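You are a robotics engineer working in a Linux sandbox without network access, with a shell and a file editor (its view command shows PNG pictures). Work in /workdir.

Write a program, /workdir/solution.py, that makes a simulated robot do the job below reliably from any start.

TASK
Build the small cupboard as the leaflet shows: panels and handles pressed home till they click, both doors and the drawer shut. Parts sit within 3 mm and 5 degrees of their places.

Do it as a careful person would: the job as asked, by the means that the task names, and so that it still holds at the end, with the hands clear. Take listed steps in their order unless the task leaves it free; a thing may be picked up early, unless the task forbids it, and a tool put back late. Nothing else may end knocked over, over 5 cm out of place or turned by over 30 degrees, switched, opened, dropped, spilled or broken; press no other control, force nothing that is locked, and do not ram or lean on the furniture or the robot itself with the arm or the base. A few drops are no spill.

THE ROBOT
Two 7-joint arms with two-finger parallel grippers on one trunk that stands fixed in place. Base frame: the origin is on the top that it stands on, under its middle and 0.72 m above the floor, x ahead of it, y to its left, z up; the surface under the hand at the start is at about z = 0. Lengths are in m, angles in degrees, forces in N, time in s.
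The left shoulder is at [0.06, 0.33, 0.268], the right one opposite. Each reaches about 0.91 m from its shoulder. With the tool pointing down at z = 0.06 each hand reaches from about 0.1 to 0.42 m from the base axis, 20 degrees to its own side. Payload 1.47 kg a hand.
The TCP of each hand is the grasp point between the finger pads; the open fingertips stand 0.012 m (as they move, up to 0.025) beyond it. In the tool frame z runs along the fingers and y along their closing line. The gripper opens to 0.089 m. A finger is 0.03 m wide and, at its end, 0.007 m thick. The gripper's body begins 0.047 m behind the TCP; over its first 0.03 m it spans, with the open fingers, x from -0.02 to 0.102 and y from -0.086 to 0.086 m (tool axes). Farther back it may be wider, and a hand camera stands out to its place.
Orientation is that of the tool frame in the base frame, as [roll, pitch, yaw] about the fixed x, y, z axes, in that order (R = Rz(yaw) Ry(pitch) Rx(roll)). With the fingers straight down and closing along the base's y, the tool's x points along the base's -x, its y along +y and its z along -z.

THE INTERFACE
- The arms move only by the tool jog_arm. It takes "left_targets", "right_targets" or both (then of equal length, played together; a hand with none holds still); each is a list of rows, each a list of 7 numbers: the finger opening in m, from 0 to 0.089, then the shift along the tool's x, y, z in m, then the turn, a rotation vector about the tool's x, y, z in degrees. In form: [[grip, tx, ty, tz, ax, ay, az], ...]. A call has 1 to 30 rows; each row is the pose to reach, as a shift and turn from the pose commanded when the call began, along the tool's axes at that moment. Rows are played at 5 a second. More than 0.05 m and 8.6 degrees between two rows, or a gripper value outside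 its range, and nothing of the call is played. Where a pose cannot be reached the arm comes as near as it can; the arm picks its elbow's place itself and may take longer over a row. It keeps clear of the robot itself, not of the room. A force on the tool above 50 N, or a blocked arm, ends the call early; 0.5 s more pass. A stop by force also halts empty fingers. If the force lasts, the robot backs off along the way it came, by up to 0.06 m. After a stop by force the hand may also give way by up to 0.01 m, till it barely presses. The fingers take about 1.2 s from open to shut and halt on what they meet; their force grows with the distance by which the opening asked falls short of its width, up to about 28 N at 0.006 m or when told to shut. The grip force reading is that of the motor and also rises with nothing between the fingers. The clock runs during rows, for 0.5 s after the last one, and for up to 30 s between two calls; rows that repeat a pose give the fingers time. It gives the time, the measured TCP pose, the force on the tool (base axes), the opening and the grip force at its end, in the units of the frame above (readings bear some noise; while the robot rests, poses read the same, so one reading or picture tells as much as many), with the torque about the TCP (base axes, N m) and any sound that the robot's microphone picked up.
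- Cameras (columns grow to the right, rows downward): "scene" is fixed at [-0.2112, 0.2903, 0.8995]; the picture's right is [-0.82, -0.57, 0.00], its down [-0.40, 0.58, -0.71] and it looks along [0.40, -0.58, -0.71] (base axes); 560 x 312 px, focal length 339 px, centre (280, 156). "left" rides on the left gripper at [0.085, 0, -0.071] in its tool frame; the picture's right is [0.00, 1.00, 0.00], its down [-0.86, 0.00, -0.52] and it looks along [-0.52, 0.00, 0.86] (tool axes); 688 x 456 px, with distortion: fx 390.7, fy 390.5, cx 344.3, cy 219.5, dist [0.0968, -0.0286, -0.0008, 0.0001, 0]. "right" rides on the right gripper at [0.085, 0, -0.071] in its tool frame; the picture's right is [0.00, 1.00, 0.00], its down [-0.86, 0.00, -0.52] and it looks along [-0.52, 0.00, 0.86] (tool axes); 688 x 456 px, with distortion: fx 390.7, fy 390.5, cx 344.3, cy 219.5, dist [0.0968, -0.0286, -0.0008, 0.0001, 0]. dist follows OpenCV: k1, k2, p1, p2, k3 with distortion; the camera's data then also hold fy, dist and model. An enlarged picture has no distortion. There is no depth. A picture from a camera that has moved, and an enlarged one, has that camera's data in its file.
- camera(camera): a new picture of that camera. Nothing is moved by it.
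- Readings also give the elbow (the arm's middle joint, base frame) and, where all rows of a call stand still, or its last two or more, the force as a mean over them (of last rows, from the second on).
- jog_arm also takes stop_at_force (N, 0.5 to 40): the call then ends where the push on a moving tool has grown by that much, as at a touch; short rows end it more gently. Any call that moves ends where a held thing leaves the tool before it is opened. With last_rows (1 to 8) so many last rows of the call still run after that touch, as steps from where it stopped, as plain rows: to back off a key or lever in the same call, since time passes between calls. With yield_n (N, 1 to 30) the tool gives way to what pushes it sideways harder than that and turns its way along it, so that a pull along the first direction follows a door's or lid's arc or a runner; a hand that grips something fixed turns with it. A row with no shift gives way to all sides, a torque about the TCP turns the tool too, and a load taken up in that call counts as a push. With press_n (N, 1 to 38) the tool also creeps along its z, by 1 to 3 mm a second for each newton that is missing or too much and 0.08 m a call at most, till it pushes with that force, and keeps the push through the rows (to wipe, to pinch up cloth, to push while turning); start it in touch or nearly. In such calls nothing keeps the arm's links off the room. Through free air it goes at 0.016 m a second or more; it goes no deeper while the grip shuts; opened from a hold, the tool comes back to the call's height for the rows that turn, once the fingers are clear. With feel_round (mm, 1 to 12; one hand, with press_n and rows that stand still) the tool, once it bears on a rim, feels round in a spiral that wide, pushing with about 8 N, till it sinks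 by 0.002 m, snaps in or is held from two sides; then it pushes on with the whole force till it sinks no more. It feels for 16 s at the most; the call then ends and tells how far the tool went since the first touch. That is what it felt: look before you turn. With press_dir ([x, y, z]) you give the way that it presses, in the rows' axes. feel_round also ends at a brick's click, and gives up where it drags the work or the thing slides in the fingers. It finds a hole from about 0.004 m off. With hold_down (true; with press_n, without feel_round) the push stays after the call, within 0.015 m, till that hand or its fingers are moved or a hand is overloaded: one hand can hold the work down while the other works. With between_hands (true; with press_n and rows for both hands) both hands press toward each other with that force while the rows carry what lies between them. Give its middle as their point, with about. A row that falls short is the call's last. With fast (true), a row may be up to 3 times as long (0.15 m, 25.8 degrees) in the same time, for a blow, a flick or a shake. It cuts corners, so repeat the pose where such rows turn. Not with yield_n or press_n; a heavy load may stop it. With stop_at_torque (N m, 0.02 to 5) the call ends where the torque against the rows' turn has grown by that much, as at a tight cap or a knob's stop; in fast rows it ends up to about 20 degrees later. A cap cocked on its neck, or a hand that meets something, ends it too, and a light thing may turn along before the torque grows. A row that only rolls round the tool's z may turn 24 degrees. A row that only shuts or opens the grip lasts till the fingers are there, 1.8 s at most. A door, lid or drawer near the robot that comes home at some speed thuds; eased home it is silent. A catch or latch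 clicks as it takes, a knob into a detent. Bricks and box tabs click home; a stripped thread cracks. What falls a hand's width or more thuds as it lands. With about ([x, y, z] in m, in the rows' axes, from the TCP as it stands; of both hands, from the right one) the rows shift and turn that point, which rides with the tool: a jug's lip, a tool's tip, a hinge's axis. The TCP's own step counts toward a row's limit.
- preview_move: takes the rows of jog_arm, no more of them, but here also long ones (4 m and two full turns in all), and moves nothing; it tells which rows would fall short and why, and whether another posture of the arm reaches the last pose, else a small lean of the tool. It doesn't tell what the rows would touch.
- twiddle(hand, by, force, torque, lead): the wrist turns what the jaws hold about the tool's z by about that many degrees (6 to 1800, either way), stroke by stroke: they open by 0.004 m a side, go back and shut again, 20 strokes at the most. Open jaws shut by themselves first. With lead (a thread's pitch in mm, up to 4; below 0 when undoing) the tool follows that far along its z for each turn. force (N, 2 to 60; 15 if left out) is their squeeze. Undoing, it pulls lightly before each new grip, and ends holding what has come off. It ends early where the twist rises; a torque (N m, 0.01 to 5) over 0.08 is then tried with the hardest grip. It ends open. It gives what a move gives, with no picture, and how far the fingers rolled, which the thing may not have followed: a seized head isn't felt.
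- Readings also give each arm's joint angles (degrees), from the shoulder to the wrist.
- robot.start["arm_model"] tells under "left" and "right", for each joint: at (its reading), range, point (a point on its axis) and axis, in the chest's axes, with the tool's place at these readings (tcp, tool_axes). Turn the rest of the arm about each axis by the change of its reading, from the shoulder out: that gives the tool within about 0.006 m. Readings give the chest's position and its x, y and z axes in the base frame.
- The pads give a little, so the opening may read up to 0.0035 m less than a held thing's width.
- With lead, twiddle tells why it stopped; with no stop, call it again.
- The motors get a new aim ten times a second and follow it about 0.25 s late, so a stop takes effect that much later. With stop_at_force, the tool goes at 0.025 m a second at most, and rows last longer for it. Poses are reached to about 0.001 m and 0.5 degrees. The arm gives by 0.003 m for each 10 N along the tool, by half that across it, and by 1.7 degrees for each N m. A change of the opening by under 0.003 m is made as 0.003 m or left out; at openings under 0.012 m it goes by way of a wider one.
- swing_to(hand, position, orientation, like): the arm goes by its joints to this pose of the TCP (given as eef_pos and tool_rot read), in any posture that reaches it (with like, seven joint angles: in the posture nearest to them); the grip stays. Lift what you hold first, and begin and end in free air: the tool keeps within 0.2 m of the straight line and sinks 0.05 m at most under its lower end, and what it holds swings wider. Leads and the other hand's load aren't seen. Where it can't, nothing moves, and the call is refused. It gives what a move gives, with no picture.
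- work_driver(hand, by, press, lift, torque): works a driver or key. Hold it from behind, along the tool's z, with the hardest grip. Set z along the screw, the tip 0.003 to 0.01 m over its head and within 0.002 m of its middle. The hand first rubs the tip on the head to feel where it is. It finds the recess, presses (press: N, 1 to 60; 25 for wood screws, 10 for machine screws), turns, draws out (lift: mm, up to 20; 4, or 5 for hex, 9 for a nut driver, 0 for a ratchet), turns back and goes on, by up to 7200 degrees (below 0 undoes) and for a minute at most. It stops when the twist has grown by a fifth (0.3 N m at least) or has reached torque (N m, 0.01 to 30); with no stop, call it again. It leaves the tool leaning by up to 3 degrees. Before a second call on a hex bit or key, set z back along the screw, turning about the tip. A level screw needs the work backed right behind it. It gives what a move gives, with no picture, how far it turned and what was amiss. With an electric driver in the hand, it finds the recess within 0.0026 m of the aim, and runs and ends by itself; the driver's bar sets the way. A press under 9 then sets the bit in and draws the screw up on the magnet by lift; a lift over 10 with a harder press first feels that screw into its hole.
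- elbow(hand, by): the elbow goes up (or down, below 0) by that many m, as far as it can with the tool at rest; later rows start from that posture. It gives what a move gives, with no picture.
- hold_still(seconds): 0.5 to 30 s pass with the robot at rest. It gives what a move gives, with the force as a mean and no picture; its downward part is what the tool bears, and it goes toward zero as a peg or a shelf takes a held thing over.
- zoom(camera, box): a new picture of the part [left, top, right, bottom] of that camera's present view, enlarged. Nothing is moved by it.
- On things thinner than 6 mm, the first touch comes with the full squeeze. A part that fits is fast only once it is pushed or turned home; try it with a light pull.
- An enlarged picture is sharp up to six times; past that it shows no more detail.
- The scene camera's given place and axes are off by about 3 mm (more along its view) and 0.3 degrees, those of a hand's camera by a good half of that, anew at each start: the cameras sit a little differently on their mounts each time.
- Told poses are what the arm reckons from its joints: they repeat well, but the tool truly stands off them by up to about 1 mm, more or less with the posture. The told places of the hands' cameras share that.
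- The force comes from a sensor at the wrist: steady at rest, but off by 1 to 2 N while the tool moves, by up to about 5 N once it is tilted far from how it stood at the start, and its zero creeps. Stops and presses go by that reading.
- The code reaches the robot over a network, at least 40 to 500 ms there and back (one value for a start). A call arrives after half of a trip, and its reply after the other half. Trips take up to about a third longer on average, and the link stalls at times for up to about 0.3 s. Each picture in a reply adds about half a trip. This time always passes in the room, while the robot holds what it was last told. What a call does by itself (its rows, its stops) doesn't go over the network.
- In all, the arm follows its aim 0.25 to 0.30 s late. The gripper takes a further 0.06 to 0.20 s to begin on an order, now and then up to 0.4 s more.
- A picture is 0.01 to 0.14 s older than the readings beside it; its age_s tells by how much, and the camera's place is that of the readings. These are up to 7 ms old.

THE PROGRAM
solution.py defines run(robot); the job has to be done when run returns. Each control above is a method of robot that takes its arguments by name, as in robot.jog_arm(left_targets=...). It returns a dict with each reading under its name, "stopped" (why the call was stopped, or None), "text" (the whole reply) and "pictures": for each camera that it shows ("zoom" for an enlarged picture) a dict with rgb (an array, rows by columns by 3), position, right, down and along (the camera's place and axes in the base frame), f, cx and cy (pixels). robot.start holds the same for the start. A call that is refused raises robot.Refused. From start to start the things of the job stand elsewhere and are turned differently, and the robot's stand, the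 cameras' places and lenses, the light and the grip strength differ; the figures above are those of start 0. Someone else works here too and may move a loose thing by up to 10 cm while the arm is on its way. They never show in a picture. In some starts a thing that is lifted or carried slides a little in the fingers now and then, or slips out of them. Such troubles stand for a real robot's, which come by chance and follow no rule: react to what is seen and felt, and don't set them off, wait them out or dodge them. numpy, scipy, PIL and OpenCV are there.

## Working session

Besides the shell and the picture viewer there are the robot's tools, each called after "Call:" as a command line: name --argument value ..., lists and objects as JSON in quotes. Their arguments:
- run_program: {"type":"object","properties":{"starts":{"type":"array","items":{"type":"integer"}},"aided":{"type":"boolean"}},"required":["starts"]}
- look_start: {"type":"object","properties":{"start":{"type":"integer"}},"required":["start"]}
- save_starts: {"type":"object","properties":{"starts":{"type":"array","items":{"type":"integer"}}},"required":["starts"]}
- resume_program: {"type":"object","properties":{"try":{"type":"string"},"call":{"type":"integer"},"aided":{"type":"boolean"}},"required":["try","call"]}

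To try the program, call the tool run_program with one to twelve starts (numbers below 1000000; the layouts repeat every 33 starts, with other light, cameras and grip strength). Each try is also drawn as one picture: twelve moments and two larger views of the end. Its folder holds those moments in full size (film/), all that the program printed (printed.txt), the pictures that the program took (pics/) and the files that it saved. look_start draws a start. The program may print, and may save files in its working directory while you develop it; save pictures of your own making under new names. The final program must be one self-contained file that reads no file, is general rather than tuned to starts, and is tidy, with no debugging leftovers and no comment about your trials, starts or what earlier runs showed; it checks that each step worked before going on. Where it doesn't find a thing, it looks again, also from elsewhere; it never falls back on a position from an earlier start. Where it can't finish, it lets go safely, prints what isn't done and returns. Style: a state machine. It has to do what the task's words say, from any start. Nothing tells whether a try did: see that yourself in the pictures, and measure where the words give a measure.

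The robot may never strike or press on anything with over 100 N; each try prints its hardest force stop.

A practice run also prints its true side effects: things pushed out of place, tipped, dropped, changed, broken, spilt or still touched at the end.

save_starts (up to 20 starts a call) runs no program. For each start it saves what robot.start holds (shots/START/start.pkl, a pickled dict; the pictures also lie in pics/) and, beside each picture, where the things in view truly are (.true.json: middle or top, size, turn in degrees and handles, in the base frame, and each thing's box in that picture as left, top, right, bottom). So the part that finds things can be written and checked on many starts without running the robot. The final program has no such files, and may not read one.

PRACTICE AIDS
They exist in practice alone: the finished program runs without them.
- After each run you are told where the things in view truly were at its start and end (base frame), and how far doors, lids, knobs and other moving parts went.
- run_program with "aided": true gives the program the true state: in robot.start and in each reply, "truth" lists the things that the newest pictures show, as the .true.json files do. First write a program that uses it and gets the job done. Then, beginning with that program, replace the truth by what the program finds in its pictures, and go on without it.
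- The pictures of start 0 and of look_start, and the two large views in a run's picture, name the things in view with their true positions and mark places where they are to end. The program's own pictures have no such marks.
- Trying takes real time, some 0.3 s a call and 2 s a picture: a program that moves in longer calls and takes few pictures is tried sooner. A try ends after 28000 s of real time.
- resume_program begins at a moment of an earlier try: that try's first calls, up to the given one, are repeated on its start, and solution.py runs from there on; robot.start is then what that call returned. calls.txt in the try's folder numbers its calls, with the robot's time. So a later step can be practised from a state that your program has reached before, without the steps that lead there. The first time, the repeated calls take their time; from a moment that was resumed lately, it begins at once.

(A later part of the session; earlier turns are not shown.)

```bash
cd /workdir; cat src/04_parts.py src/05_vision.py
```

```text
# ---------------------------------------------------------------- the parts

@dataclass
class Grasp:
    """Where the tool stands on a part, and the part's width between the fingers."""
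    tool: np.ndarray
    width: float
    opening: float
    cost: float


def grasps(point, down, closing, width, bite, tilts=(0,), cost=0.0, room=24):
    """Grasps at a point of a part (mm). The fingers come along `down`, tilted about their closing
    line and `room` wider than the part, and their tips pass the point by `bite`."""
    upright = frame(np.array(point) * MM, np.array([np.cross(closing, down), closing, down]).T)
    width *= MM
    result = []
    for flip, tilt in product((0, 180), tilts):
        slope = np.tan(np.radians(tilt))
        aside = np.clip(bite * (1 / slope - slope) / 2, -8, 8) if tilt else 0
        corner = shift(15.5 * MM * np.sign(tilt), 0, -fingertips(width))
        tool = upright @ turn("z", flip) @ shift(-aside * MM, 0, bite * MM) @ turn("y", tilt) @ corner
        result.append(Grasp(tool, width, min(width + room * MM, WIDE), cost + abs(tilt) / 25))
    return result


class Kind:
    """A kind of thing: its shape, its grasps, and the turns that leave it the same."""

    def __init__(self, name, shape, holds=(), twins=()):
        self.name, self.shape, self.twins = name, shape, [np.eye(4), *twins]
        self.grasps = [g for g in holds if clearance(moved(hand_solids(g.opening), g.tool), shape.solids) > 0]

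    def rests(self):
        """The ways in which it can lie steadily on the table."""
        solids = self.shape.solids
        centre = np.average(solids[:, :3], 0, np.prod(solids[:, 12:15] + solids[:, 15:], 1))
        points, result = self.shape.extent, []
        for *normal, offset in ConvexHull(points).equations:
            rest = shift(z=-offset) @ frame(rotation=Rotation.align_vectors([-UP], [normal])[0].as_matrix())
            placed, middle = apply(rest, points), apply(rest, centre)
            sides = ConvexHull(placed[placed[:, 2] < 0.7 * MM, :2], qhull_options="QJ").equations
            steady = -np.max(sides @ [*middle[:2], 1]) > 0.15 * middle[2]
            if steady and all(rest[2, :3] @ (other @ twin)[2, :3] < 0.985 for other in result for twin in self.twins):
                result.append(rest)
        return result


X, Y, Z = np.eye(3)
BOTH = (-1, 1)
LEANS = (0, -25, 25, -45, 45)
HALF_TURN = [turn("z", 180)]


def slots(back, side):
    return ([hole(s * back, 52, 22, 8.3, 2.85) for s in BOTH]
            + [hole(s * 82, t * side, 22, 2.85, 8.3) for s in BOTH for t in BOTH])


def panel(name, half, height, tabs):
    shape = Shape(box(half, 5, (0, height)), box(15, 2.5, (height - 1, height + 8)),
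                  *[box((s * tabs - 8, s * tabs + 8), 2.5, (-8, 1)) for s in BOTH])
    holds = grasps((0, 0, height), -Z, Y, 10, 34, LEANS[:3])
    holds += [g for s in BOTH for g in grasps((0, 0, height + 17), s * Y, X, 30, 3.7, cost=3)]
    return Kind(name, shape, holds, HALF_TURN)


def door(name, s):
    """A door whose hinge is towards s times x."""
    shape = Shape(box((-42 * s, 37 * s), 5, (0, 93.4)), box((-42 * s, -35.7 * s), 5, (92, 99.4)),
                  box((1.2 * s, 37 * s), 5, (92, 99.4)), rod((37 * s, 0, 0), (37 * s, 0, 99.4), 5),
                  rod((37 * s, 0, -7.5), (37 * s, 0, 107), 3), box(32, (-5.3, -4), (10, 78), "pink", 0.2), pitch=3)
    holds = grasps((0, 0, 99.4), -Z, Y, 10, 36, LEANS[:3])
    holds += [g for t in BOTH for g in grasps((0, 0, 75), t * Y, X, 84, 3.7, (0, -45, 45), cost=3)]
    return Kind(name, shape, holds)


def yellow(*arguments):
    return box(*arguments, "yellow", 0.5)


PLINTH = Kind("plinth", Shape(box(90, 60, (0, 22)), box(16, (-47.5, -43.5), (21, 27)), *slots(56, 28),
                              *[hole(s * 80, -53, 22, 3.3, 3.3) for s in BOTH]))
SHELF = Kind("shelf", Shape(box(90, 60, (0, 22)), box(6, (-33, 40), (21, 30)), *slots(36, 17)),
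             grasps((0, 0, 26), -Z, X, 12, 3, LEANS[:3]))
TOP = Kind("top", Shape(box(90, 60, (0, 14)), box(50, 10, (13, 24)), yellow(86, (-60.7, -59), (4, 10)),
                        *[rod((s * 40, 0, 20), (s * 40, 0, 32), 3.8) for s in BOTH]),
           grasps((0, 0, 19), -Z, Y, 20, 4, LEANS[:3]))
PLAIN_BOARD = Kind("board", Shape(box(90, 60, (0, 20))), (), HALF_TURN)
TALL_BACK = panel("tall back", 87, 100, 56)
TALL_SIDE = panel("tall side", 45.5, 100, 28)
LOW_BACK = panel("low back", 87, 55, 36)
LOW_SIDE = panel("low side", 45.5, 55, 17)
LEFT_DOOR, RIGHT_DOOR = door("left door", -1), door("right door", 1)
CLIP = Kind("door handle",
            Shape(yellow(18, 8.1, (13, 18)), *[yellow(18, (5.4 * s, 8.1 * s), (0, 14)) for s in BOTH],
                  yellow(15, (-23, -19), (0, 5.3)), *[yellow((11 * s, 15 * s), (-22, -7), (0, 5.3)) for s in BOTH],
                  pitch=2),
            grasps((0, 0, 12), -Z, Y, 16.2, 5, LEANS)
            + [g for down in (-Z, Z, -Y, Y) for g in grasps((0, 0, 9), down, X, 36, 6, LEANS, cost=1)]
            + [g for s in BOTH for g in grasps((-10 * s, 0, 13), s * X, Y, 16.2, 6, LEANS, cost=1)])
HANDLE = Kind("carrying handle",
              Shape(rod((-33, 0, 34.2), (33, 0, 34.2), 6, "yellow"),
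                    *[rod((40 * s, 0, 0), (40 * s, 0, 10.5), 9, "yellow") for s in BOTH],
                    *[rod((40 * s, 0, 10), (40 * s, 0, 28), 5.9, "yellow") for s in BOTH],
                    *[rod((41 * s, 0, 25), (31 * s, 0, 35), 5.6, "yellow") for s in BOTH], pitch=2),
              grasps((0, 0, 34.2), -Z, Y, 12, 9, LEANS[:3])
              + [g for s in BOTH for _, down, closing in [turn("x", 7.2 * s)[:3, :3].T]
                 for g in grasps((0, 0, 34.2), s * down, closing, 12, 4.8, LEANS[:3], room=16)],
              HALF_TURN)
DRAWER = Kind("drawer",
              Shape(box(87, (0, 8), (0, 54.3)), box(76, (7, 104.5), (0, 12), bevel=2), box(76, (7, 10.6), (0, 52)),
                    box(75, (102, 104.5), (0, 52)), *[box((73.5 * s, 76 * s), (7, 103.5), (0, 52)) for s in BOTH],
                    yellow(25.5, (-19.5, -14), (25, 30.5)),
                    *[yellow((20 * s, 25.5 * s), (-18, 1), (25, 30.5)) for s in BOTH]),
              grasps((0, 5.3, 43), -Z, Y, 10.6, 10.5, LEANS[:3], room=16)
              + [g for down in (-Z, Z, Y) for g in grasps((0, -12, 28), down, X, 51, 6, (0, -45, 45), cost=3)])
LEAFLET = Kind("leaflet", Shape(box(210, (0, 3), (0, 282), "paper"), pitch=12))
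LEAFLET_REST = turn("x", -20)

POCKETS = [(TALL_BACK, 0, 110), (TALL_SIDE, -62, 55), (TALL_SIDE, 62, 55), (LEFT_DOOR, -62, 0),
           (RIGHT_DOOR, 62, 0), (LOW_BACK, 0, -55), (LOW_SIDE, -62, -110), (LOW_SIDE, 62, -110)]
POCKETS = [(kind, shift(x * MM, y * MM, 16 * MM)) for kind, x, y in POCKETS]
INSERT = Kind("insert", Shape(box(125, 130, (0, 4), "grey"),
                              *[box((x - half, x + half), (y + 7 * s, y + 13 * s), (3, 27), "grey")
                                for kind, pocket in POCKETS for s in BOTH
                                for x, y, half in [(*pocket[:2, 3] / MM, kind.shape.bounds[1, 0] / MM + 6)]], pitch=8))


def joined(members, pitch=4.0):
    """One shape of several (kind, frame) pairs."""
    return Shape(*[piece.moved(T) for kind, T in members for piece in kind.shape.pieces], pitch=pitch)


FULL_RACK = Kind("rack", joined([(INSERT, np.eye(4))] + POCKETS, pitch=6))


# ---------------------------------------------------------------- pictures and edge fitting

class View:
    """An enlarged picture with its camera. `blind` marks where the robot itself is in the way."""

    def __init__(self, picture, lens, fingers, others):
        self.rgb = np.asarray(picture["rgb"])
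        self.told = frame(picture["position"], np.array([picture[k] for k in ("right", "down", "along")]).T)
        self.focal = picture["f"]
        self.centre = np.array([picture["cx"], picture["cy"]]) - 0.5
        self.size = np.array(self.rgb.shape[1::-1])
        self.lens = lens
        if lens.balance is None:
            black = self.rgb[self.cover(fingers[[0, 1, 4, 5]], -1.5 * MM)]
            black = black[black.sum(1) <= np.median(black.sum(1))].mean(0) + 1
            lens.balance = black.mean() / black
        r, g, b = cv2.split(cv2.GaussianBlur((self.rgb * lens.balance).astype(np.float32), (0, 0), 0.8))
        self.features = cv2.merge([0.3 * np.log((r + g + b) / 3 + 8), (g - r) / (g + r + 8), (b - g) / (b + g + 8)])
        plain = cv2.medianBlur(np.uint8(np.hypot(self.features[..., 1], self.features[..., 2]) < 0.09), 5)
        plain = cv2.dilate(plain, np.ones((9, 9))) > 0
        self.blind = (self.cover(fingers, 2 * MM) & plain) | self.cover(others, 10 * MM)

    @property
    def pose(self):
        return self.told @ twist(self.lens.mount)

    def project(self, points, pose=None):
        local = apply(inverse(self.pose if pose is None else pose), points)
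        return self.centre + self.focal * local[..., :2] / np.maximum(local[..., 2:], 1e-3)

    def on_plane(self, pixels, height):
        """Where the rays through these pixels meet a level plane."""
        pose = self.pose
        rays = np.insert((np.asarray(pixels, float) - self.centre) / self.focal, 2, 1, axis=-1) @ pose[:3, :3].T
        return pose[:3, 3] + rays * (height - pose[2, 3]) / np.minimum(rays[..., 2:], -1e-3)

    def shows(self, points, margin=4):
        """Which points lie within the picture and clear of the robot."""
        pixels = self.project(points)
        inside = np.all((pixels >= margin) & (pixels <= self.size - 1 - margin), axis=-1)
        x, y = np.moveaxis(np.clip(pixels, 0, self.size - 1).astype(int), -1, 0)
        return inside & ~self.blind[y, x]

    def sample(self, image, pixels):
        x, y = np.moveaxis(np.asarray(pixels, np.float32), -1, 0)
        return cv2.remap(image, x, y, cv2.INTER_LINEAR, borderMode=cv2.BORDER_REPLICATE)

    def cover(self, solids, grow=0.0):
        """The pixels that these solids cover."""
        mask = np.zeros(self.rgb.shape[:2], np.uint8)
        pose, signs = self.pose, corners_of(np.array([[-1] * 3, [1] * 3]))
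        for solid in solids:
            corners = solid[:3] + signs * (solid[12:15] + solid[15] + grow) @ solid[3:12].reshape(3, 3)
            if np.all((corners - pose[:3, 3]) @ pose[:3, 2] > 5 * MM):
                cv2.fillConvexPoly(mask, cv2.convexHull(np.int32(self.project(corners, pose))), 1)
        return mask > 0

    def grain(self, point):
        """The size of a pixel at the distance of a point."""
        return np.linalg.norm(point - self.told[:3, 3]) / self.focal


def likeness(colour, features):
    """From -1 for pixels that are clearly not of a colour to 1 for those that clearly are."""
    _, green, blue = np.moveaxis(features, -1, 0)
    if colour == "yellow":
        margin = np.minimum(np.minimum(1.6 * green - blue - 0.09, -0.19 - blue), 0.01 - green)
    elif colour == "pink":
        margin = np.minimum(-0.08 - green, blue)
    elif colour == "grey":
        margin = 0.07 - np.hypot(1.5 * green + 0.02, blue + 0.02)
    elif colour == "paper":
        return -likeness("wood", features)
    elif colour == "wood":
        margin = np.minimum(np.minimum(-0.015 - green, -0.06 - blue), blue + 0.28)
    else:
        margin = green - 0.025
    return np.clip(margin / 0.025, -1, 1)


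def hidden(points, eye, solids, shrink=0.7 * MM):
    """Which points lie in or behind the boxes of these (shape, pose) pairs."""
    result = np.zeros(len(points), bool)
    for shape, pose in solids:
        start = apply(inverse(pose), points)[:, None]
        way = apply(inverse(pose), eye).reshape(-1, 1, 3) - start
        way = np.where(np.abs(way) < 1e-9, 1e-9, way)
        a, b = (shape.boxes[:, 0] + shrink - start) / way, (shape.boxes[:, 1] - shrink - start) / way
        near, far = np.minimum(a, b).max(2), np.maximum(a, b).min(2)
        result |= np.any((near < far) & (far > 0) & (near < 1), axis=1)
    return result


def outline(shape, pose, eye, others=()):
    """The edge points that show from `eye`: their indices, places and outward directions."""
    local_eye = apply(inverse(pose), eye)
    sight = unit(local_eye - shape.point)
    outward = unit(np.cross(shape.tangent, sight))
    facing_a, facing_b = np.sum(shape.face_a * sight, 1), np.sum(shape.face_b * sight, 1)
    is_box = shape.form == "box"
    outward[is_box & (np.sum(outward * (shape.face_a + shape.face_b), 1) < 0)] *= -1
    shows = np.where(is_box, facing_a * facing_b < 0, (shape.form == "rod") | (facing_a > 0.2))
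    shows &= np.abs(np.sum(shape.tangent * sight, 1)) < 0.97
    place = shape.point + outward * shape.radius[:, None]
    beside = place + outward * 1.2 * MM
    own = [(shape, np.eye(4))]
    shows &= ~hidden(place, local_eye, own)
    shows &= (shape.form == "hole") | ~hidden(beside + sight, beside - sight, own, shrink=0)
    shows &= ~hidden(apply(pose, beside), eye, others)
    index = np.flatnonzero(shows)
    return index, place[index], outward[index]


def find_edges(view, shape, pose, reach, others):
    """Searches across the expected outline, `reach` to either side, for the true one.

    Gives the outline's points, the pixels found for them, the outline's normals in the picture
    (scaled to metres) and the number of points that were looked for.
    """
    eye = view.pose[:3, 3]
    index, place, outward = outline(shape, pose, eye, others)
    world = apply(pose, place)
    keep = view.shows(world)
    index, place, outward, world = index[keep], place[keep], outward[keep], world[keep]
    if len(index) < 3:
        return place[:0], np.zeros((0, 2)), np.zeros((0, 2)), 0
    pixels = view.project(world)
    along = unit(view.project(apply(pose, place + shape.tangent[index] * 0.1 * MM)) - pixels)
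    across = view.project(apply(pose, place + outward * 0.1 * MM)) - pixels
    across = unit(across - along * np.sum(across * along, 1, keepdims=True))
    scale = ((world - eye) @ view.pose[:3, 2]) / view.focal
    half = int(np.ceil(reach / np.median(scale))) + 5
    steps = np.arange(-half, half + 1.0)
    line = pixels[:, None] + across[:, None] * steps[:, None]
    profile = np.mean([view.sample(view.features, line + along[:, None] * t) for t in (-3, -1.5, 0, 1.5, 3)], 0)
    strength = np.linalg.norm(profile[:, 2:] - profile[:, :-2], axis=2)
    ours = np.zeros(profile.shape[:2], bool)
    for colour in set(shape.colour[index]):
        ours |= (shape.colour[index] == colour)[:, None] & (likeness(colour, profile) > -1)
    ours = np.roll(ours, 3, 1)[:, 1:-1]
    score = strength * np.where(ours, 1, 0.15) * np.exp(-0.5 * (steps[1:-1] * scale[:, None] / reach) ** 2)
    score[:, 1:-1] *= (strength[:, 1:-1] >= strength[:, 2:]) & (strength[:, 1:-1] >= strength[:, :-2])
    best = 3 + np.argmax(score[:, 3:-3], 1)
    rows = np.arange(len(best))
    before, peak, after = (strength[rows, best + k] for k in (-1, 0, 1))
    offset = steps[best + 1] + 0.5 * (before - after) / np.minimum(before - 2 * peak + after, -1e-6)
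    good = score[rows, best] > 0.02
    found = pixels + across * offset[:, None]
    return place[good], found[good], (across * scale[:, None])[good], len(index)


ON_TABLE = (1, 1, 0, 0, 0, 1)
FREE = (1, 1, 1, 1, 1, 1)


def fit(shape, pose, views, others=(), freedom=ON_TABLE, axes=None, reaches=(4, 2, 1, 0.6), calibrate=False):
    """Moves a shape until its outline lies on the edges in the pictures.

    `freedom` tells how far it may plausibly shift along and turn about `axes` (level ones through its
    middle, if none are given), 1 standing for 20 mm or 10 degrees. With `calibrate` the camera's mount
    is fitted as well. Gives the pose and the share of the outline that was found.
    """
    axes = frame(apply(pose, shape.middle)) if axes is None else axes
    spread = np.array(freedom) * np.repeat([20 * MM, np.radians(10)], 3)
    loose = np.flatnonzero(spread)
    mount = views[0].lens.mount
    mount_spread = np.repeat([1.5 * MM, np.radians(0.2)], 3)
    x = np.r_[np.zeros(len(loose)), mount / mount_spread if calibrate else []]

    def placed(x):
        v = np.zeros(6)
        v[loose] = x[:len(loose)] * spread[loose]
        return axes @ twist(v) @ inverse(axes) @ pose

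    def misses(x):
        T = placed(x)
        cameras = [v.told @ twist(x[-6:] * mount_spread) if calibrate else v.pose for v in views]
        return np.concatenate([np.sum((v.project(apply(T, place), camera) - found) * normal, 1)
                               for v, camera, (place, found, normal, _) in zip(views, cameras, edges)])

    def costs(x):
        m = misses(x) / tolerance
        return np.r_[np.sign(m) * np.sqrt(np.log1p(m * m)), 3 * x * min(1, 0.3 * MM / tolerance)]

    for reach in reaches:
        edges = [find_edges(v, shape, placed(x), reach * MM, others) for v in views]
        if sum(len(e[0]) for e in edges) < 8:
            return pose, 0.0
        tolerance = max(0.4 * reach, 0.25) * MM
        x = least_squares(costs, x, method="lm", max_nfev=25 * len(x), xtol=1e-5, ftol=1e-5).x
        if calibrate:
            mount[:] = x[-6:] * mount_spread
    return placed(x), np.sum(np.abs(misses(x)) < reaches[-1] * MM) / sum(e[3] for e in edges)


def agreement(shape, pose, views, others=()):
    """How well the pictures show the shape's colours and dark holes where they should be, from -1 to 1."""
    seen = {}
    for view in views:
        eye, world = view.pose[:3, 3], apply(pose, shape.skin)
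        keep = view.shows(world) & ~hidden(world + unit(eye - world) * 0.3 * MM, eye, [(shape, pose), *others], 0)
        if keep.any():
            pixels = view.project(world[keep])[None]
            features = view.sample(view.features, pixels)[0]
            around = view.sample(cv2.medianBlur(view.rgb[..., 1], 2 * int(9 * MM / view.grain(world[0])) + 3), pixels)[0]
            darker = np.clip(8 * (0.75 - view.sample(view.rgb[..., 1], pixels)[0] / (around + 1.0)), -1, 1)
            for colour in set(shape.skin_colour[keep]):
                values = darker if colour == "dark" else likeness(colour, features)
                seen.setdefault(colour, []).extend(values[shape.skin_colour[keep] == colour])
    shares = [(np.mean(values), min(len(values), 12)) for values in seen.values()]
    return np.average([s for s, _ in shares], weights=[n for _, n in shares]) if shares else 0.0


def ground(low, high, cell):
    """A grid of points on the table."""
    x, y = np.meshgrid(*[np.arange(a, b + cell / 2, cell) for a, b in zip(low, high)])
    return np.dstack([x, y, 0 * x])


def evidence(views, colour, points, known=()):
    """How far the pictures speak for a colour at a grid of points, leaving out what the known solids cover."""
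    total, weight = 0, 0
    for view in views:
        usable = np.pad(~(view.blind | view.cover(known, 2 * MM))[1:-1, 1:-1], 1).astype(np.float32)
        pixels = view.project(points)
        counts = view.sample(usable, pixels)
        total, weight = total + counts * view.sample(likeness(colour, view.features), pixels), weight + counts
    return total / np.maximum(weight, 1)


def search(shape, rest, views, region, known=(), count=3):
    """The places within a convex region of the table where the colours in the pictures best match the
    shape as seen from above, each with its score."""
    solids = moved(shape.solids, rest)
    extent = apply(rest, shape.extent)
    middle, height = (extent.min(0) + extent.max(0)) / 2 * [1, 1, 0], extent[:, 2].max()
    radius = np.linalg.norm((extent - middle)[:, :2], axis=1).max()
    cell = np.clip(radius / 20, 2.5 * MM, 8 * MM)
    half = np.ones(2) * (int(radius / cell) + 5) * cell
    patch, table = ground(-half, half, cell), ground(region.min(0) - radius, region.max(0) + radius, cell)
    top, colours = np.zeros(patch.shape[:2]), np.full(patch.shape[:2], "", object)
    names = np.array([p.colour for p in shape.pieces if p.form != "hole"], object)
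    for z in np.linspace(0, height, 25)[1:] - 0.5 * MM:
        apart = distances((patch + middle + z * UP).reshape(-1, 3), solids).reshape(*top.shape, -1)
        inside = apart.min(2) < max(0.5 * MM, height / 100)
        top[inside], colours[inside] = np.ceil(z / height * 6) * height / 6, names[apart.argmin(2)][inside]
    seen = cache(lambda colour, z: evidence(views, colour, table + z * UP, known))
    layers, main = [], names[0]
    for colour in set(colours[top > 0]):
        share = (colours == colour) / (np.sum(colours == colour) + 30)
        layers += [(seen(colour, z), share * (top == z)) for z in set(top[colours == colour])]
    away = cv2.distanceTransform(np.uint8(top == 0), cv2.DIST_L2, 3)
    ring = (away > 1) & (away < 4)
    layers.append((-np.minimum(seen(main, 0.0), seen(main, np.median(top[top > 0]))), ring / ring.sum()))
    weight = sum(kernel.sum() for _, kernel in layers)
    yaws = np.arange(0, 360, 10 if radius < 0.06 else 5)
    scores = np.zeros((len(yaws), *table.shape[:2]), np.float32)
    for (k, yaw), (image, kernel) in product(enumerate(yaws), layers):
        spin = cv2.getRotationMatrix2D((len(patch) // 2,) * 2, -float(yaw), 1)
        scores[k] += cv2.filter2D(image, -1, cv2.warpAffine(np.float32(kernel / weight), spin, kernel.shape),
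                                  borderType=cv2.BORDER_CONSTANT)
    scores[:, np.max(np.insert(table[..., :2], 2, 1, axis=2) @ ConvexHull(region).equations.T, 2) > 0] = -1
    result = []
    for _ in range(count):
        k, i, j = np.unravel_index(np.argmax(scores), scores.shape)
        result.append((scores[k, i, j], flat(*table[i, j, :2], yaws[k]) @ frame(-middle) @ rest))
        near = np.linalg.norm(table - table[i, j], axis=2) < 0.6 * radius
        scores[np.abs(wrap(yaws - yaws[k]))[:, None, None] * near < 45 * near] = -1
    return result
```

```bash
cd /workdir; cat src/06_world.py src/07_sight.py
```

```text
# ---------------------------------------------------------------- the room, and moving about in it

MAST = solids_of(rod((0, 0, -50), (0, 0, 20), 45),
                 *[rod((-20 * k, 0, 100 * k), (-20 * k - 35, 0, 100 * k + 175), 28) for k in range(7)])
TABLE = solids_of(box(2000, 2000, (-500, 0)))


@dataclass(eq=False)
class Thing:
    """Something on the table. `pocket` is its frame in the insert while it stands there."""
    kind: Kind
    pose: np.ndarray
    pocket: np.ndarray = None
    lost: bool = False
    seen_by: Arm = None

    @property
    def solids(self):
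        return moved(self.kind.shape.solids, self.pose)

    @property
    def corners(self):
        return apply(self.pose, self.kind.shape.corners)

    @property
    def middle(self):
        return apply(self.pose, self.kind.shape.middle)


@dataclass
class Load:
    """A thing in the hand; `seat` is its frame in the tool's, `origin` where it was taken from."""
    thing: Thing
    grasp: Grasp
    seat: np.ndarray
    origin: np.ndarray


def looking(target, distance, azimuth, tilt=31.15):
    """The tool's pose for a camera that looks at the target from the given side."""
    camera = frame(target) @ turn("z", azimuth) @ turn("y", tilt) @ shift(z=distance)
    return camera @ turn("x", 180) @ turn("z", 90) @ inverse(CAMERA)


def around(arm, azimuth, distance):
    """A point on the table, by its bearing and distance from an arm's base."""
    return apply(flat(*arm.shoulder[:2], azimuth), (distance, 0, 0))


class World:
    """The arms and the things around them. Plans and makes moves that touch nothing."""

    def __init__(self, robot):
        self.arms = self.left, self.right = Arm(robot, "left"), Arm(robot, "right")
        self.things = []
        self.fixed = np.vstack([TABLE, MAST])
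        self.floor = 0.27
        self.parked = {}
        for arm, azimuth in zip(self.arms, (85, -85)):
            self.parked[arm] = arm.postures(looking(around(arm, azimuth, 0.22), 0.6, azimuth))[0]

    def other(self, arm):
        return self.left if arm is self.right else self.right

    def standing(self, without=()):
        held = [arm.load.thing for arm in self.arms if arm.load]
        return [thing for thing in self.things if not thing.lost and thing not in (*without, *held)]

    def body(self, arm, joints):
        return np.vstack([arm.trunk(joints), arm.links(joints), moved(arm.hand(), arm.frames(joints)[7])])

    def obstacles(self, arm, without=(), planning=False):
        """All that an arm has to avoid. For planning, the other arm counts as parked."""
        other = self.other(arm)
        body = self.body(other, self.parked[other] if planning else other.joints)
        return np.vstack([self.fixed, body, *[thing.solids for thing in self.standing(without)]])

    def view(self, arm, points=None):
        others = np.vstack([MAST, arm.trunk(arm.joints)[:2], self.body(self.other(arm), self.other(arm).joints)])
        return View(arm.picture(points), arm.lens, moved(finger_solids(arm.width), arm.pose), others)

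    def follow(self, arm, poses, hand, obstacles, like=None):
        """Joint angles that take the arm through these poses in one posture with its links clear, or None."""
        for joints in arm.postures(poses[0], like)[:4]:
            chain = [joints]
            for pose in poses[1:]:
                chain += [q for q in arm.postures(pose, chain[-1])[:1] if np.abs(q - chain[-1]).max() < 50]
            if len(chain) == len(poses) and all(
                    clearance(arm.links(q), obstacles) > 0.012 and clearance(moved(hand, pose), arm.trunk(q)) > 0.008
                    for q, pose in zip(chain, poses)):
                return chain
        return None

    def _sweep(self, arm, stops, obstacles):
        """Whether the arm can swing through these joint angles, with its hand above all low things."""
        hand = arm.hand()
        for a, b in zip(stops, stops[1:]):
            for joints in np.linspace(a, b, int(np.abs(b - a)[:6].max() / 4 + abs(b - a)[6] / 15) + 2):
                solids = moved(hand, arm.frames(joints)[7])
                if (lowest(solids) < self.floor - 0.015 or clearance(solids, obstacles) < 0.015
                        or clearance(arm.links(joints), obstacles) < 0.012
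                        or clearance(solids, arm.trunk(joints)) < 0.006):
                    return False
        return True

    def _swing(self, arm, stops, end):
        for a, b in zip(stops, stops[1:]):
            for joints in np.linspace(a, b, int(np.abs(b - a)[[0, 2, 4]].max() / 70) + 2)[1:]:
                arm.swing(end if np.allclose(joints, stops[-1]) else arm.frames(joints)[7], joints)

    def travel(self, arm, goal, like=None, alone=True):
        """Takes the hand to the goal: straight if that is near and free, else up, over and down."""
        if alone:
            self.park(self.other(arm))
        obstacles, hand = self.obstacles(arm), arm.hand()
        distance, angle = gap(arm.aim, goal)
        if distance < 0.16 and angle < 35 and (like is None or np.abs(like - arm.joints).max() < 45):
            way = line(arm.aim, goal)
            if clearance(moved(hand, way), obstacles) > 0.004 and self.follow(arm, way, hand, obstacles, arm.joints):
                return arm.slide(goal)

        def raised(pose, extra):
            return shift(z=max(0, self.floor - lowest(moved(hand, pose))) + extra) @ pose

        for up, down in sorted(product((0, 0.05, 0.12, 0.2), repeat=2), key=sum):
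            start, end = raised(arm.aim, up), raised(goal, down)
            leaving = arm.postures(start, arm.joints)[:1] if gap(start, arm.aim)[0] > MM else [arm.joints]
            coming = self.follow(arm, [goal, end], hand, obstacles, like)
            if not (len(leaving) and coming) or clearance(moved(hand, line(goal, end)), obstacles) < 0.002:
                continue
            for lift in (0, 12, 28):
                middle = [(leaving[0] + coming[1]) / 2 - lift * np.eye(7)[1]] if lift else []
                if self._sweep(arm, [leaving[0], *middle, coming[1]], obstacles):
                    if gap(start, arm.aim)[0] > MM:
                        arm.slide(start)
                    self._swing(arm, [arm.joints, *middle, coming[1]], end)
                    return arm.slide(goal) if gap(end, goal)[0] > 0 else None
        raise Trouble(f"the {arm.side} arm finds no free way")

    def park(self, arm):
        """Puts an arm aside, if need be after the other one."""
        if np.abs(arm.joints - self.parked[arm]).max() > 20:
            for mover in (arm, self.other(arm), arm):
                with suppress(Trouble):
                    self.travel(mover, mover.frames(self.parked[mover])[7], self.parked[mover], alone=False)
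                    if mover is arm:
                        return
            raise Trouble(f"the {arm.side} arm cannot get out of the way")


# ---------------------------------------------------------------- finding things

BOARDS = (PLINTH, SHELF, TOP)
ROUGH = (6, 3, 2)
CELL = 10 * MM


def square(centre, half):
    return centre[:2] + half * np.array(list(product(BOTH, BOTH)))


class Sight(World):
    """Finds the things with the hand cameras and keeps track of them."""

    def __init__(self, robot):
        super().__init__(robot)
        self.table = self.bare = self.insert = self.cupboard = None

    def overview(self, height=0.6, offset=0):
        """Pictures of the whole table within reach, from above."""
        views = []
        for arm, azimuth in ((self.left, 15), (self.left, -40), (self.right, 45), (self.right, -5), (self.right, -55)):
            with suppress(Trouble):
                arm.grip(0)
                self.travel(arm, looking(around(arm, azimuth + offset, 0.4), height, azimuth + offset, -3))
                views.append(self.view(arm))
        if not views:
            raise Trouble("the table cannot be looked over")
        return views

    def map_room(self, views):
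        """Finds the table's outline, its bare wood and the leaflet."""
        grid = ground((-0.3, -1.1), (1.1, 0.9), CELL / 2)
        wood = cv2.morphologyEx(np.uint8(evidence(views, "wood", grid) > 0.5), cv2.MORPH_OPEN, np.ones((7, 7)))
        hull = ConvexHull(grid[wood > 0][:, :2])
        self.table = hull.points[hull.vertices]
        inland = np.max(np.insert(grid[..., :2], 2, 1, axis=2) @ hull.equations.T, 2) < -0.04
        self.bare = grid[::2, ::2], wood[::2, ::2]
        white = np.uint8((evidence(views, "grey", grid) > 0) & inland)
        found = [(0.3, None)]
        for contour in cv2.findContours(white, cv2.RETR_EXTERNAL, cv2.CHAIN_APPROX_SIMPLE)[0]:
            ring = np.array([grid[i, j] for j, i in cv2.approxPolyDP(cv2.convexHull(contour), 3, True)[:, 0]])
            for a, b in zip(ring, np.roll(ring, -1, 0)):
                if np.linalg.norm(b - a) > 0.3 and np.cross(b - a, a)[2] > 0:
                    guess = flat(*(a + b)[:2] / 2, np.degrees(np.arctan2(*(b - a)[1::-1]))) @ LEAFLET_REST
                    found.append(fit(LEAFLET.shape, guess, views, reaches=(24, 12, 6, 4))[::-1])
        leaflet = max(found, key=lambda pair: pair[0])[1]
        wall = self.table[:, 0].max() / MM + 30
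        self.fixed = np.vstack([TABLE, MAST, solids_of(box((wall, wall + 500), 2000, (0, 2000)))])
        if leaflet is not None:
            self.things.append(Thing(LEAFLET, leaflet))
            back = leaflet @ shift(z=0.282) @ turn("x", 40)
            self.fixed = np.vstack([self.fixed, moved(solids_of(box(210, (0, 3), (-282, 0))), back)])
            self.floor = 0.15

    def candidates(self, kinds, views, region, without=(), count=3, rests=None, reaches=(4, 2, 1, 0.6)):
        """The likeliest things of these kinds in a region of the table, the best first, each with its merit."""
        standing = self.standing(without)
        known = np.vstack([MAST] + [thing.solids for thing in standing])
        others = [(thing.kind.shape, thing.pose) for thing in standing]
        found = []
        for kind in kinds:
            guesses = [guess for rest in rests or kind.rests()
                       for guess in search(kind.shape, rest, views, region, known, count)]
            for score, pose in sorted(guesses, key=lambda guess: -guess[0])[:2 * count]:
                if score > 0.3:
                    pose, share = fit(kind.shape, pose, views, others, reaches=reaches)
                    found.append(((score + share + agreement(kind.shape, pose, views, others)) / 3, Thing(kind, pose)))
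        return sorted(found, key=lambda pair: -pair[0])

    def count(self, kind):
        return sum(thing.kind is kind for thing in self.things)

    def survey(self, attempt):
        """Looks the table over, and tells the names of the parts that are still missing."""
        views = self.overview(0.6 - 0.04 * attempt, 12 * attempt * (-1) ** attempt)
        if not self.count(LEAFLET):
            self.map_room(views)
        upright = [np.eye(4)]
        if self.insert is None:
            for merit, rack in self.candidates([FULL_RACK], views, self.table, (), 2, upright, ROUGH)[:1]:
                if merit > 0.5:
                    self.insert = Thing(INSERT, rack.pose)
                    self.things += [self.insert] + [Thing(kind, rack.pose @ pocket, pocket) for kind, pocket in POCKETS]
        for kind, number in ((DRAWER, 1), (HANDLE, 1), (CLIP, 2)):
            if self.count(kind) < number:
                rests = None if attempt or kind is HANDLE else upright
                for merit, thing in self.candidates([kind], views, self.table, (), 4 * number, rests, ROUGH):
                    if merit > 0.55 and self.count(kind) < number and self.vacant(thing):
                        self.things.append(thing)
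        boards = []
        for merit, board in self.candidates([PLAIN_BOARD], views, self.table, (), 10, upright, ROUGH):
            if merit > 0.45 and self.vacant(board):
                self.things.append(board)
                boards.append(board)
        for board in boards:
            kinds = [kind for kind in BOARDS if not self.count(kind)]
            with suppress(Trouble):
                if kinds:
                    self.recognise(board, kinds, upright)
        self.things = [thing for thing in self.things if thing.kind is not PLAIN_BOARD]
        self.cupboard = next((thing for thing in self.things if thing.kind is PLINTH), None)
        grid, bare = self.bare
        for thing in self.things:
            if thing.kind.grasps and thing.pocket is None:
                bare[distances(grid.reshape(-1, 3), thing.solids).min(1).reshape(bare.shape) < 0.03] = 1
        wanted = [kind for kind, _ in POCKETS] + [*BOARDS, DRAWER, HANDLE, CLIP, CLIP]
        return sorted({kind.name for kind in wanted if self.count(kind) < wanted.count(kind)})

    def vacant(self, thing):
        return all(clearance(thing.solids, other.solids) > -3 * MM for other in self.standing([thing]))

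    def vantages(self, thing, arms=None, distance=None):
        """Arms and poses for a close look at a thing from its four sides, the easiest first."""
        corners = thing.corners
        target = np.r_[thing.middle[:2], max(corners[:, 2].max() - 0.03, 0.01)]
        distance = distance or np.clip(0.14 + 0.8 * np.ptp(corners[:, :2], axis=0).max(), 0.2, 0.31)
        found = []
        for arm, side in product(arms or self.arms, (20, 110, 200, 290)):
            obstacles, hand = self.obstacles(arm, planning=True), hand_solids(WIDE)
            for tilt, lower in ((31.15, 0), (12, 0), (45, 0.02)):
                pose = looking(target, distance + lower, yaw_of(thing.pose) + side, tilt)
                chain = clearance(moved(hand, pose), obstacles) > 0.02 and self.follow(arm, [pose], hand, obstacles)
                if chain:
                    effort = np.abs(chain[0] - arm.joints).max() / 200 + strain(chain[0]) + (tilt != 31.15)
                    found.append((effort + (side % 180 < 90), arm, pose, chain[0]))
                    break
        return [entry[1:] for entry in sorted(found, key=lambda entry: entry[0])]

    def look(self, arm, pose, joints, points=None):
        arm.grip(WIDE)
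        self.travel(arm, pose, joints)
        return self.view(arm, points)

    def recognise(self, thing, kinds, rests=None):
        """Looks at a thing from one side after the other, until it is plain what it is and how it lies."""
        views, region = [], square(thing.middle, 0.03)
        for arm, pose, joints in self.vantages(thing)[:3]:
            views.append(self.look(arm, pose, joints, apply(frame(thing.middle), 1.3 * (thing.corners - thing.middle))))
            found = self.candidates(kinds, views, region, [thing], 2, rests, (5, 2.5, 1.2))
            if not found or found[0][0] < 0.5:
                break
            merit, best = found[0]
            rivals = [m for m, t in found[1:] if t.kind is not best.kind or not same(t.kind, t.pose, best.pose)]
            if merit > max(0.68, 0.05 + max(rivals, default=0)):
                thing.kind, thing.pose, thing.lost = best.kind, best.pose, False
                return
        raise Trouble(f"the {kinds[0].name} is not recognised")

    def calibrate(self, arm):
        """Finds how the camera sits on its mount, from pictures of one thing from all sides."""
        if not arm.lens.calibrated:
            options = [(self.vantages(thing, [arm]), thing) for thing in self.standing() if
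                       thing is self.cupboard or thing.kind in BOARDS]
            vantages, thing = max(options, key=lambda option: (min(len(option[0]), 3), option[1] is self.cupboard))
            vantages.sort(key=lambda vantage: vantage[2][6])
            views = [self.look(*vantage, thing.corners) for vantage in vantages]
            if len(views) > 1:
                pose, share = fit(thing.kind.shape, thing.pose, views, self.blockers(thing), calibrate=True)
                if share < 0.6:
                    arm.lens.mount[:] = 0
                    self.find(thing)
                    raise Trouble(f"the {thing.kind.name} is not where it was")
                thing.pose, thing.seen_by = pose, arm
            arm.lens.calibrated = True

    def blockers(self, *without):
        """The things that may hide others, with what the hands hold."""
        return ([(thing.kind.shape, thing.pose) for thing in self.standing(without)]
                + [(arm.load.thing.kind.shape, arm.pose @ arm.load.seat) for arm in self.arms
                   if arm.load and arm.load.thing not in without])

    def observe(self, thing, arm):
        """Fits a thing to a new picture from where the hand is, and tells whether it was there."""
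        view, others = self.view(arm, thing.corners), self.blockers(thing)
        if thing.pocket is None:
            pose, share = fit(thing.kind.shape, thing.pose, [view], others, reaches=(6, 3, 1.5, 0.6))
        else:
            fits = [fit(thing.kind.shape, start, [view], others, (0.3, 0.05, 0, 0.5, 0, 0.2), thing.pose)
                    for lean in (0, -3.5, 3.5, -7, 7) for start in [self.insert.pose @ thing.pocket @ turn("x", lean)]]
            pose, share = max(fits, key=lambda pair: pair[1])
        seen = share > 0.5 and agreement(thing.kind.shape, pose, [view], others) > 0.5
        if seen:
            thing.pose, thing.seen_by = pose, arm
        return seen

    def inspect(self, thing, arm):
        """Measures where a thing stands with this arm's camera."""
        for vantage in self.vantages(thing, [arm])[:2]:
            arm.grip(WIDE)
            self.travel(*vantage)
            if self.observe(thing, arm):
                return
        self.find(thing)
        raise Trouble(f"the {thing.kind.name} was not where it had been")

    def find(self, thing):
        """Searches for a thing that is not where it was: close by first, then over the whole table."""
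        near = thing.pose[:3, 3] * [1, 1, 0]
        thing.lost, thing.pocket, thing.seen_by = True, None, None
        for attempt in range(4):
            if attempt < 2:
                spot = Thing(PLAIN_BOARD, flat(*near[:2], 45 * attempt))
                views = [self.look(*vantage) for vantage in self.vantages(spot, distance=0.45)[:2]]
            else:
                views = self.overview(0.68 - 0.04 * attempt, 12 * (attempt - 2))
            region = square(near, 0.25) if attempt < 2 else self.table
            for merit, found in self.candidates([thing.kind], views, region, (), 3, None, ROUGH)[:3]:
                if merit > 0.45:
                    thing.pose, thing.lost = found.pose, False
                    with suppress(Trouble):
                        return self.recognise(thing, [thing.kind])
                    thing.lost = True
        raise Trouble(f"the {thing.kind.name} is not to be found")


def same(kind, a, b):
    """Whether two poses put a part in about the same place."""
    return any(distance < 0.01 and angle < 20 for distance, angle in (gap(a @ twin, b) for twin in kind.twins))
```

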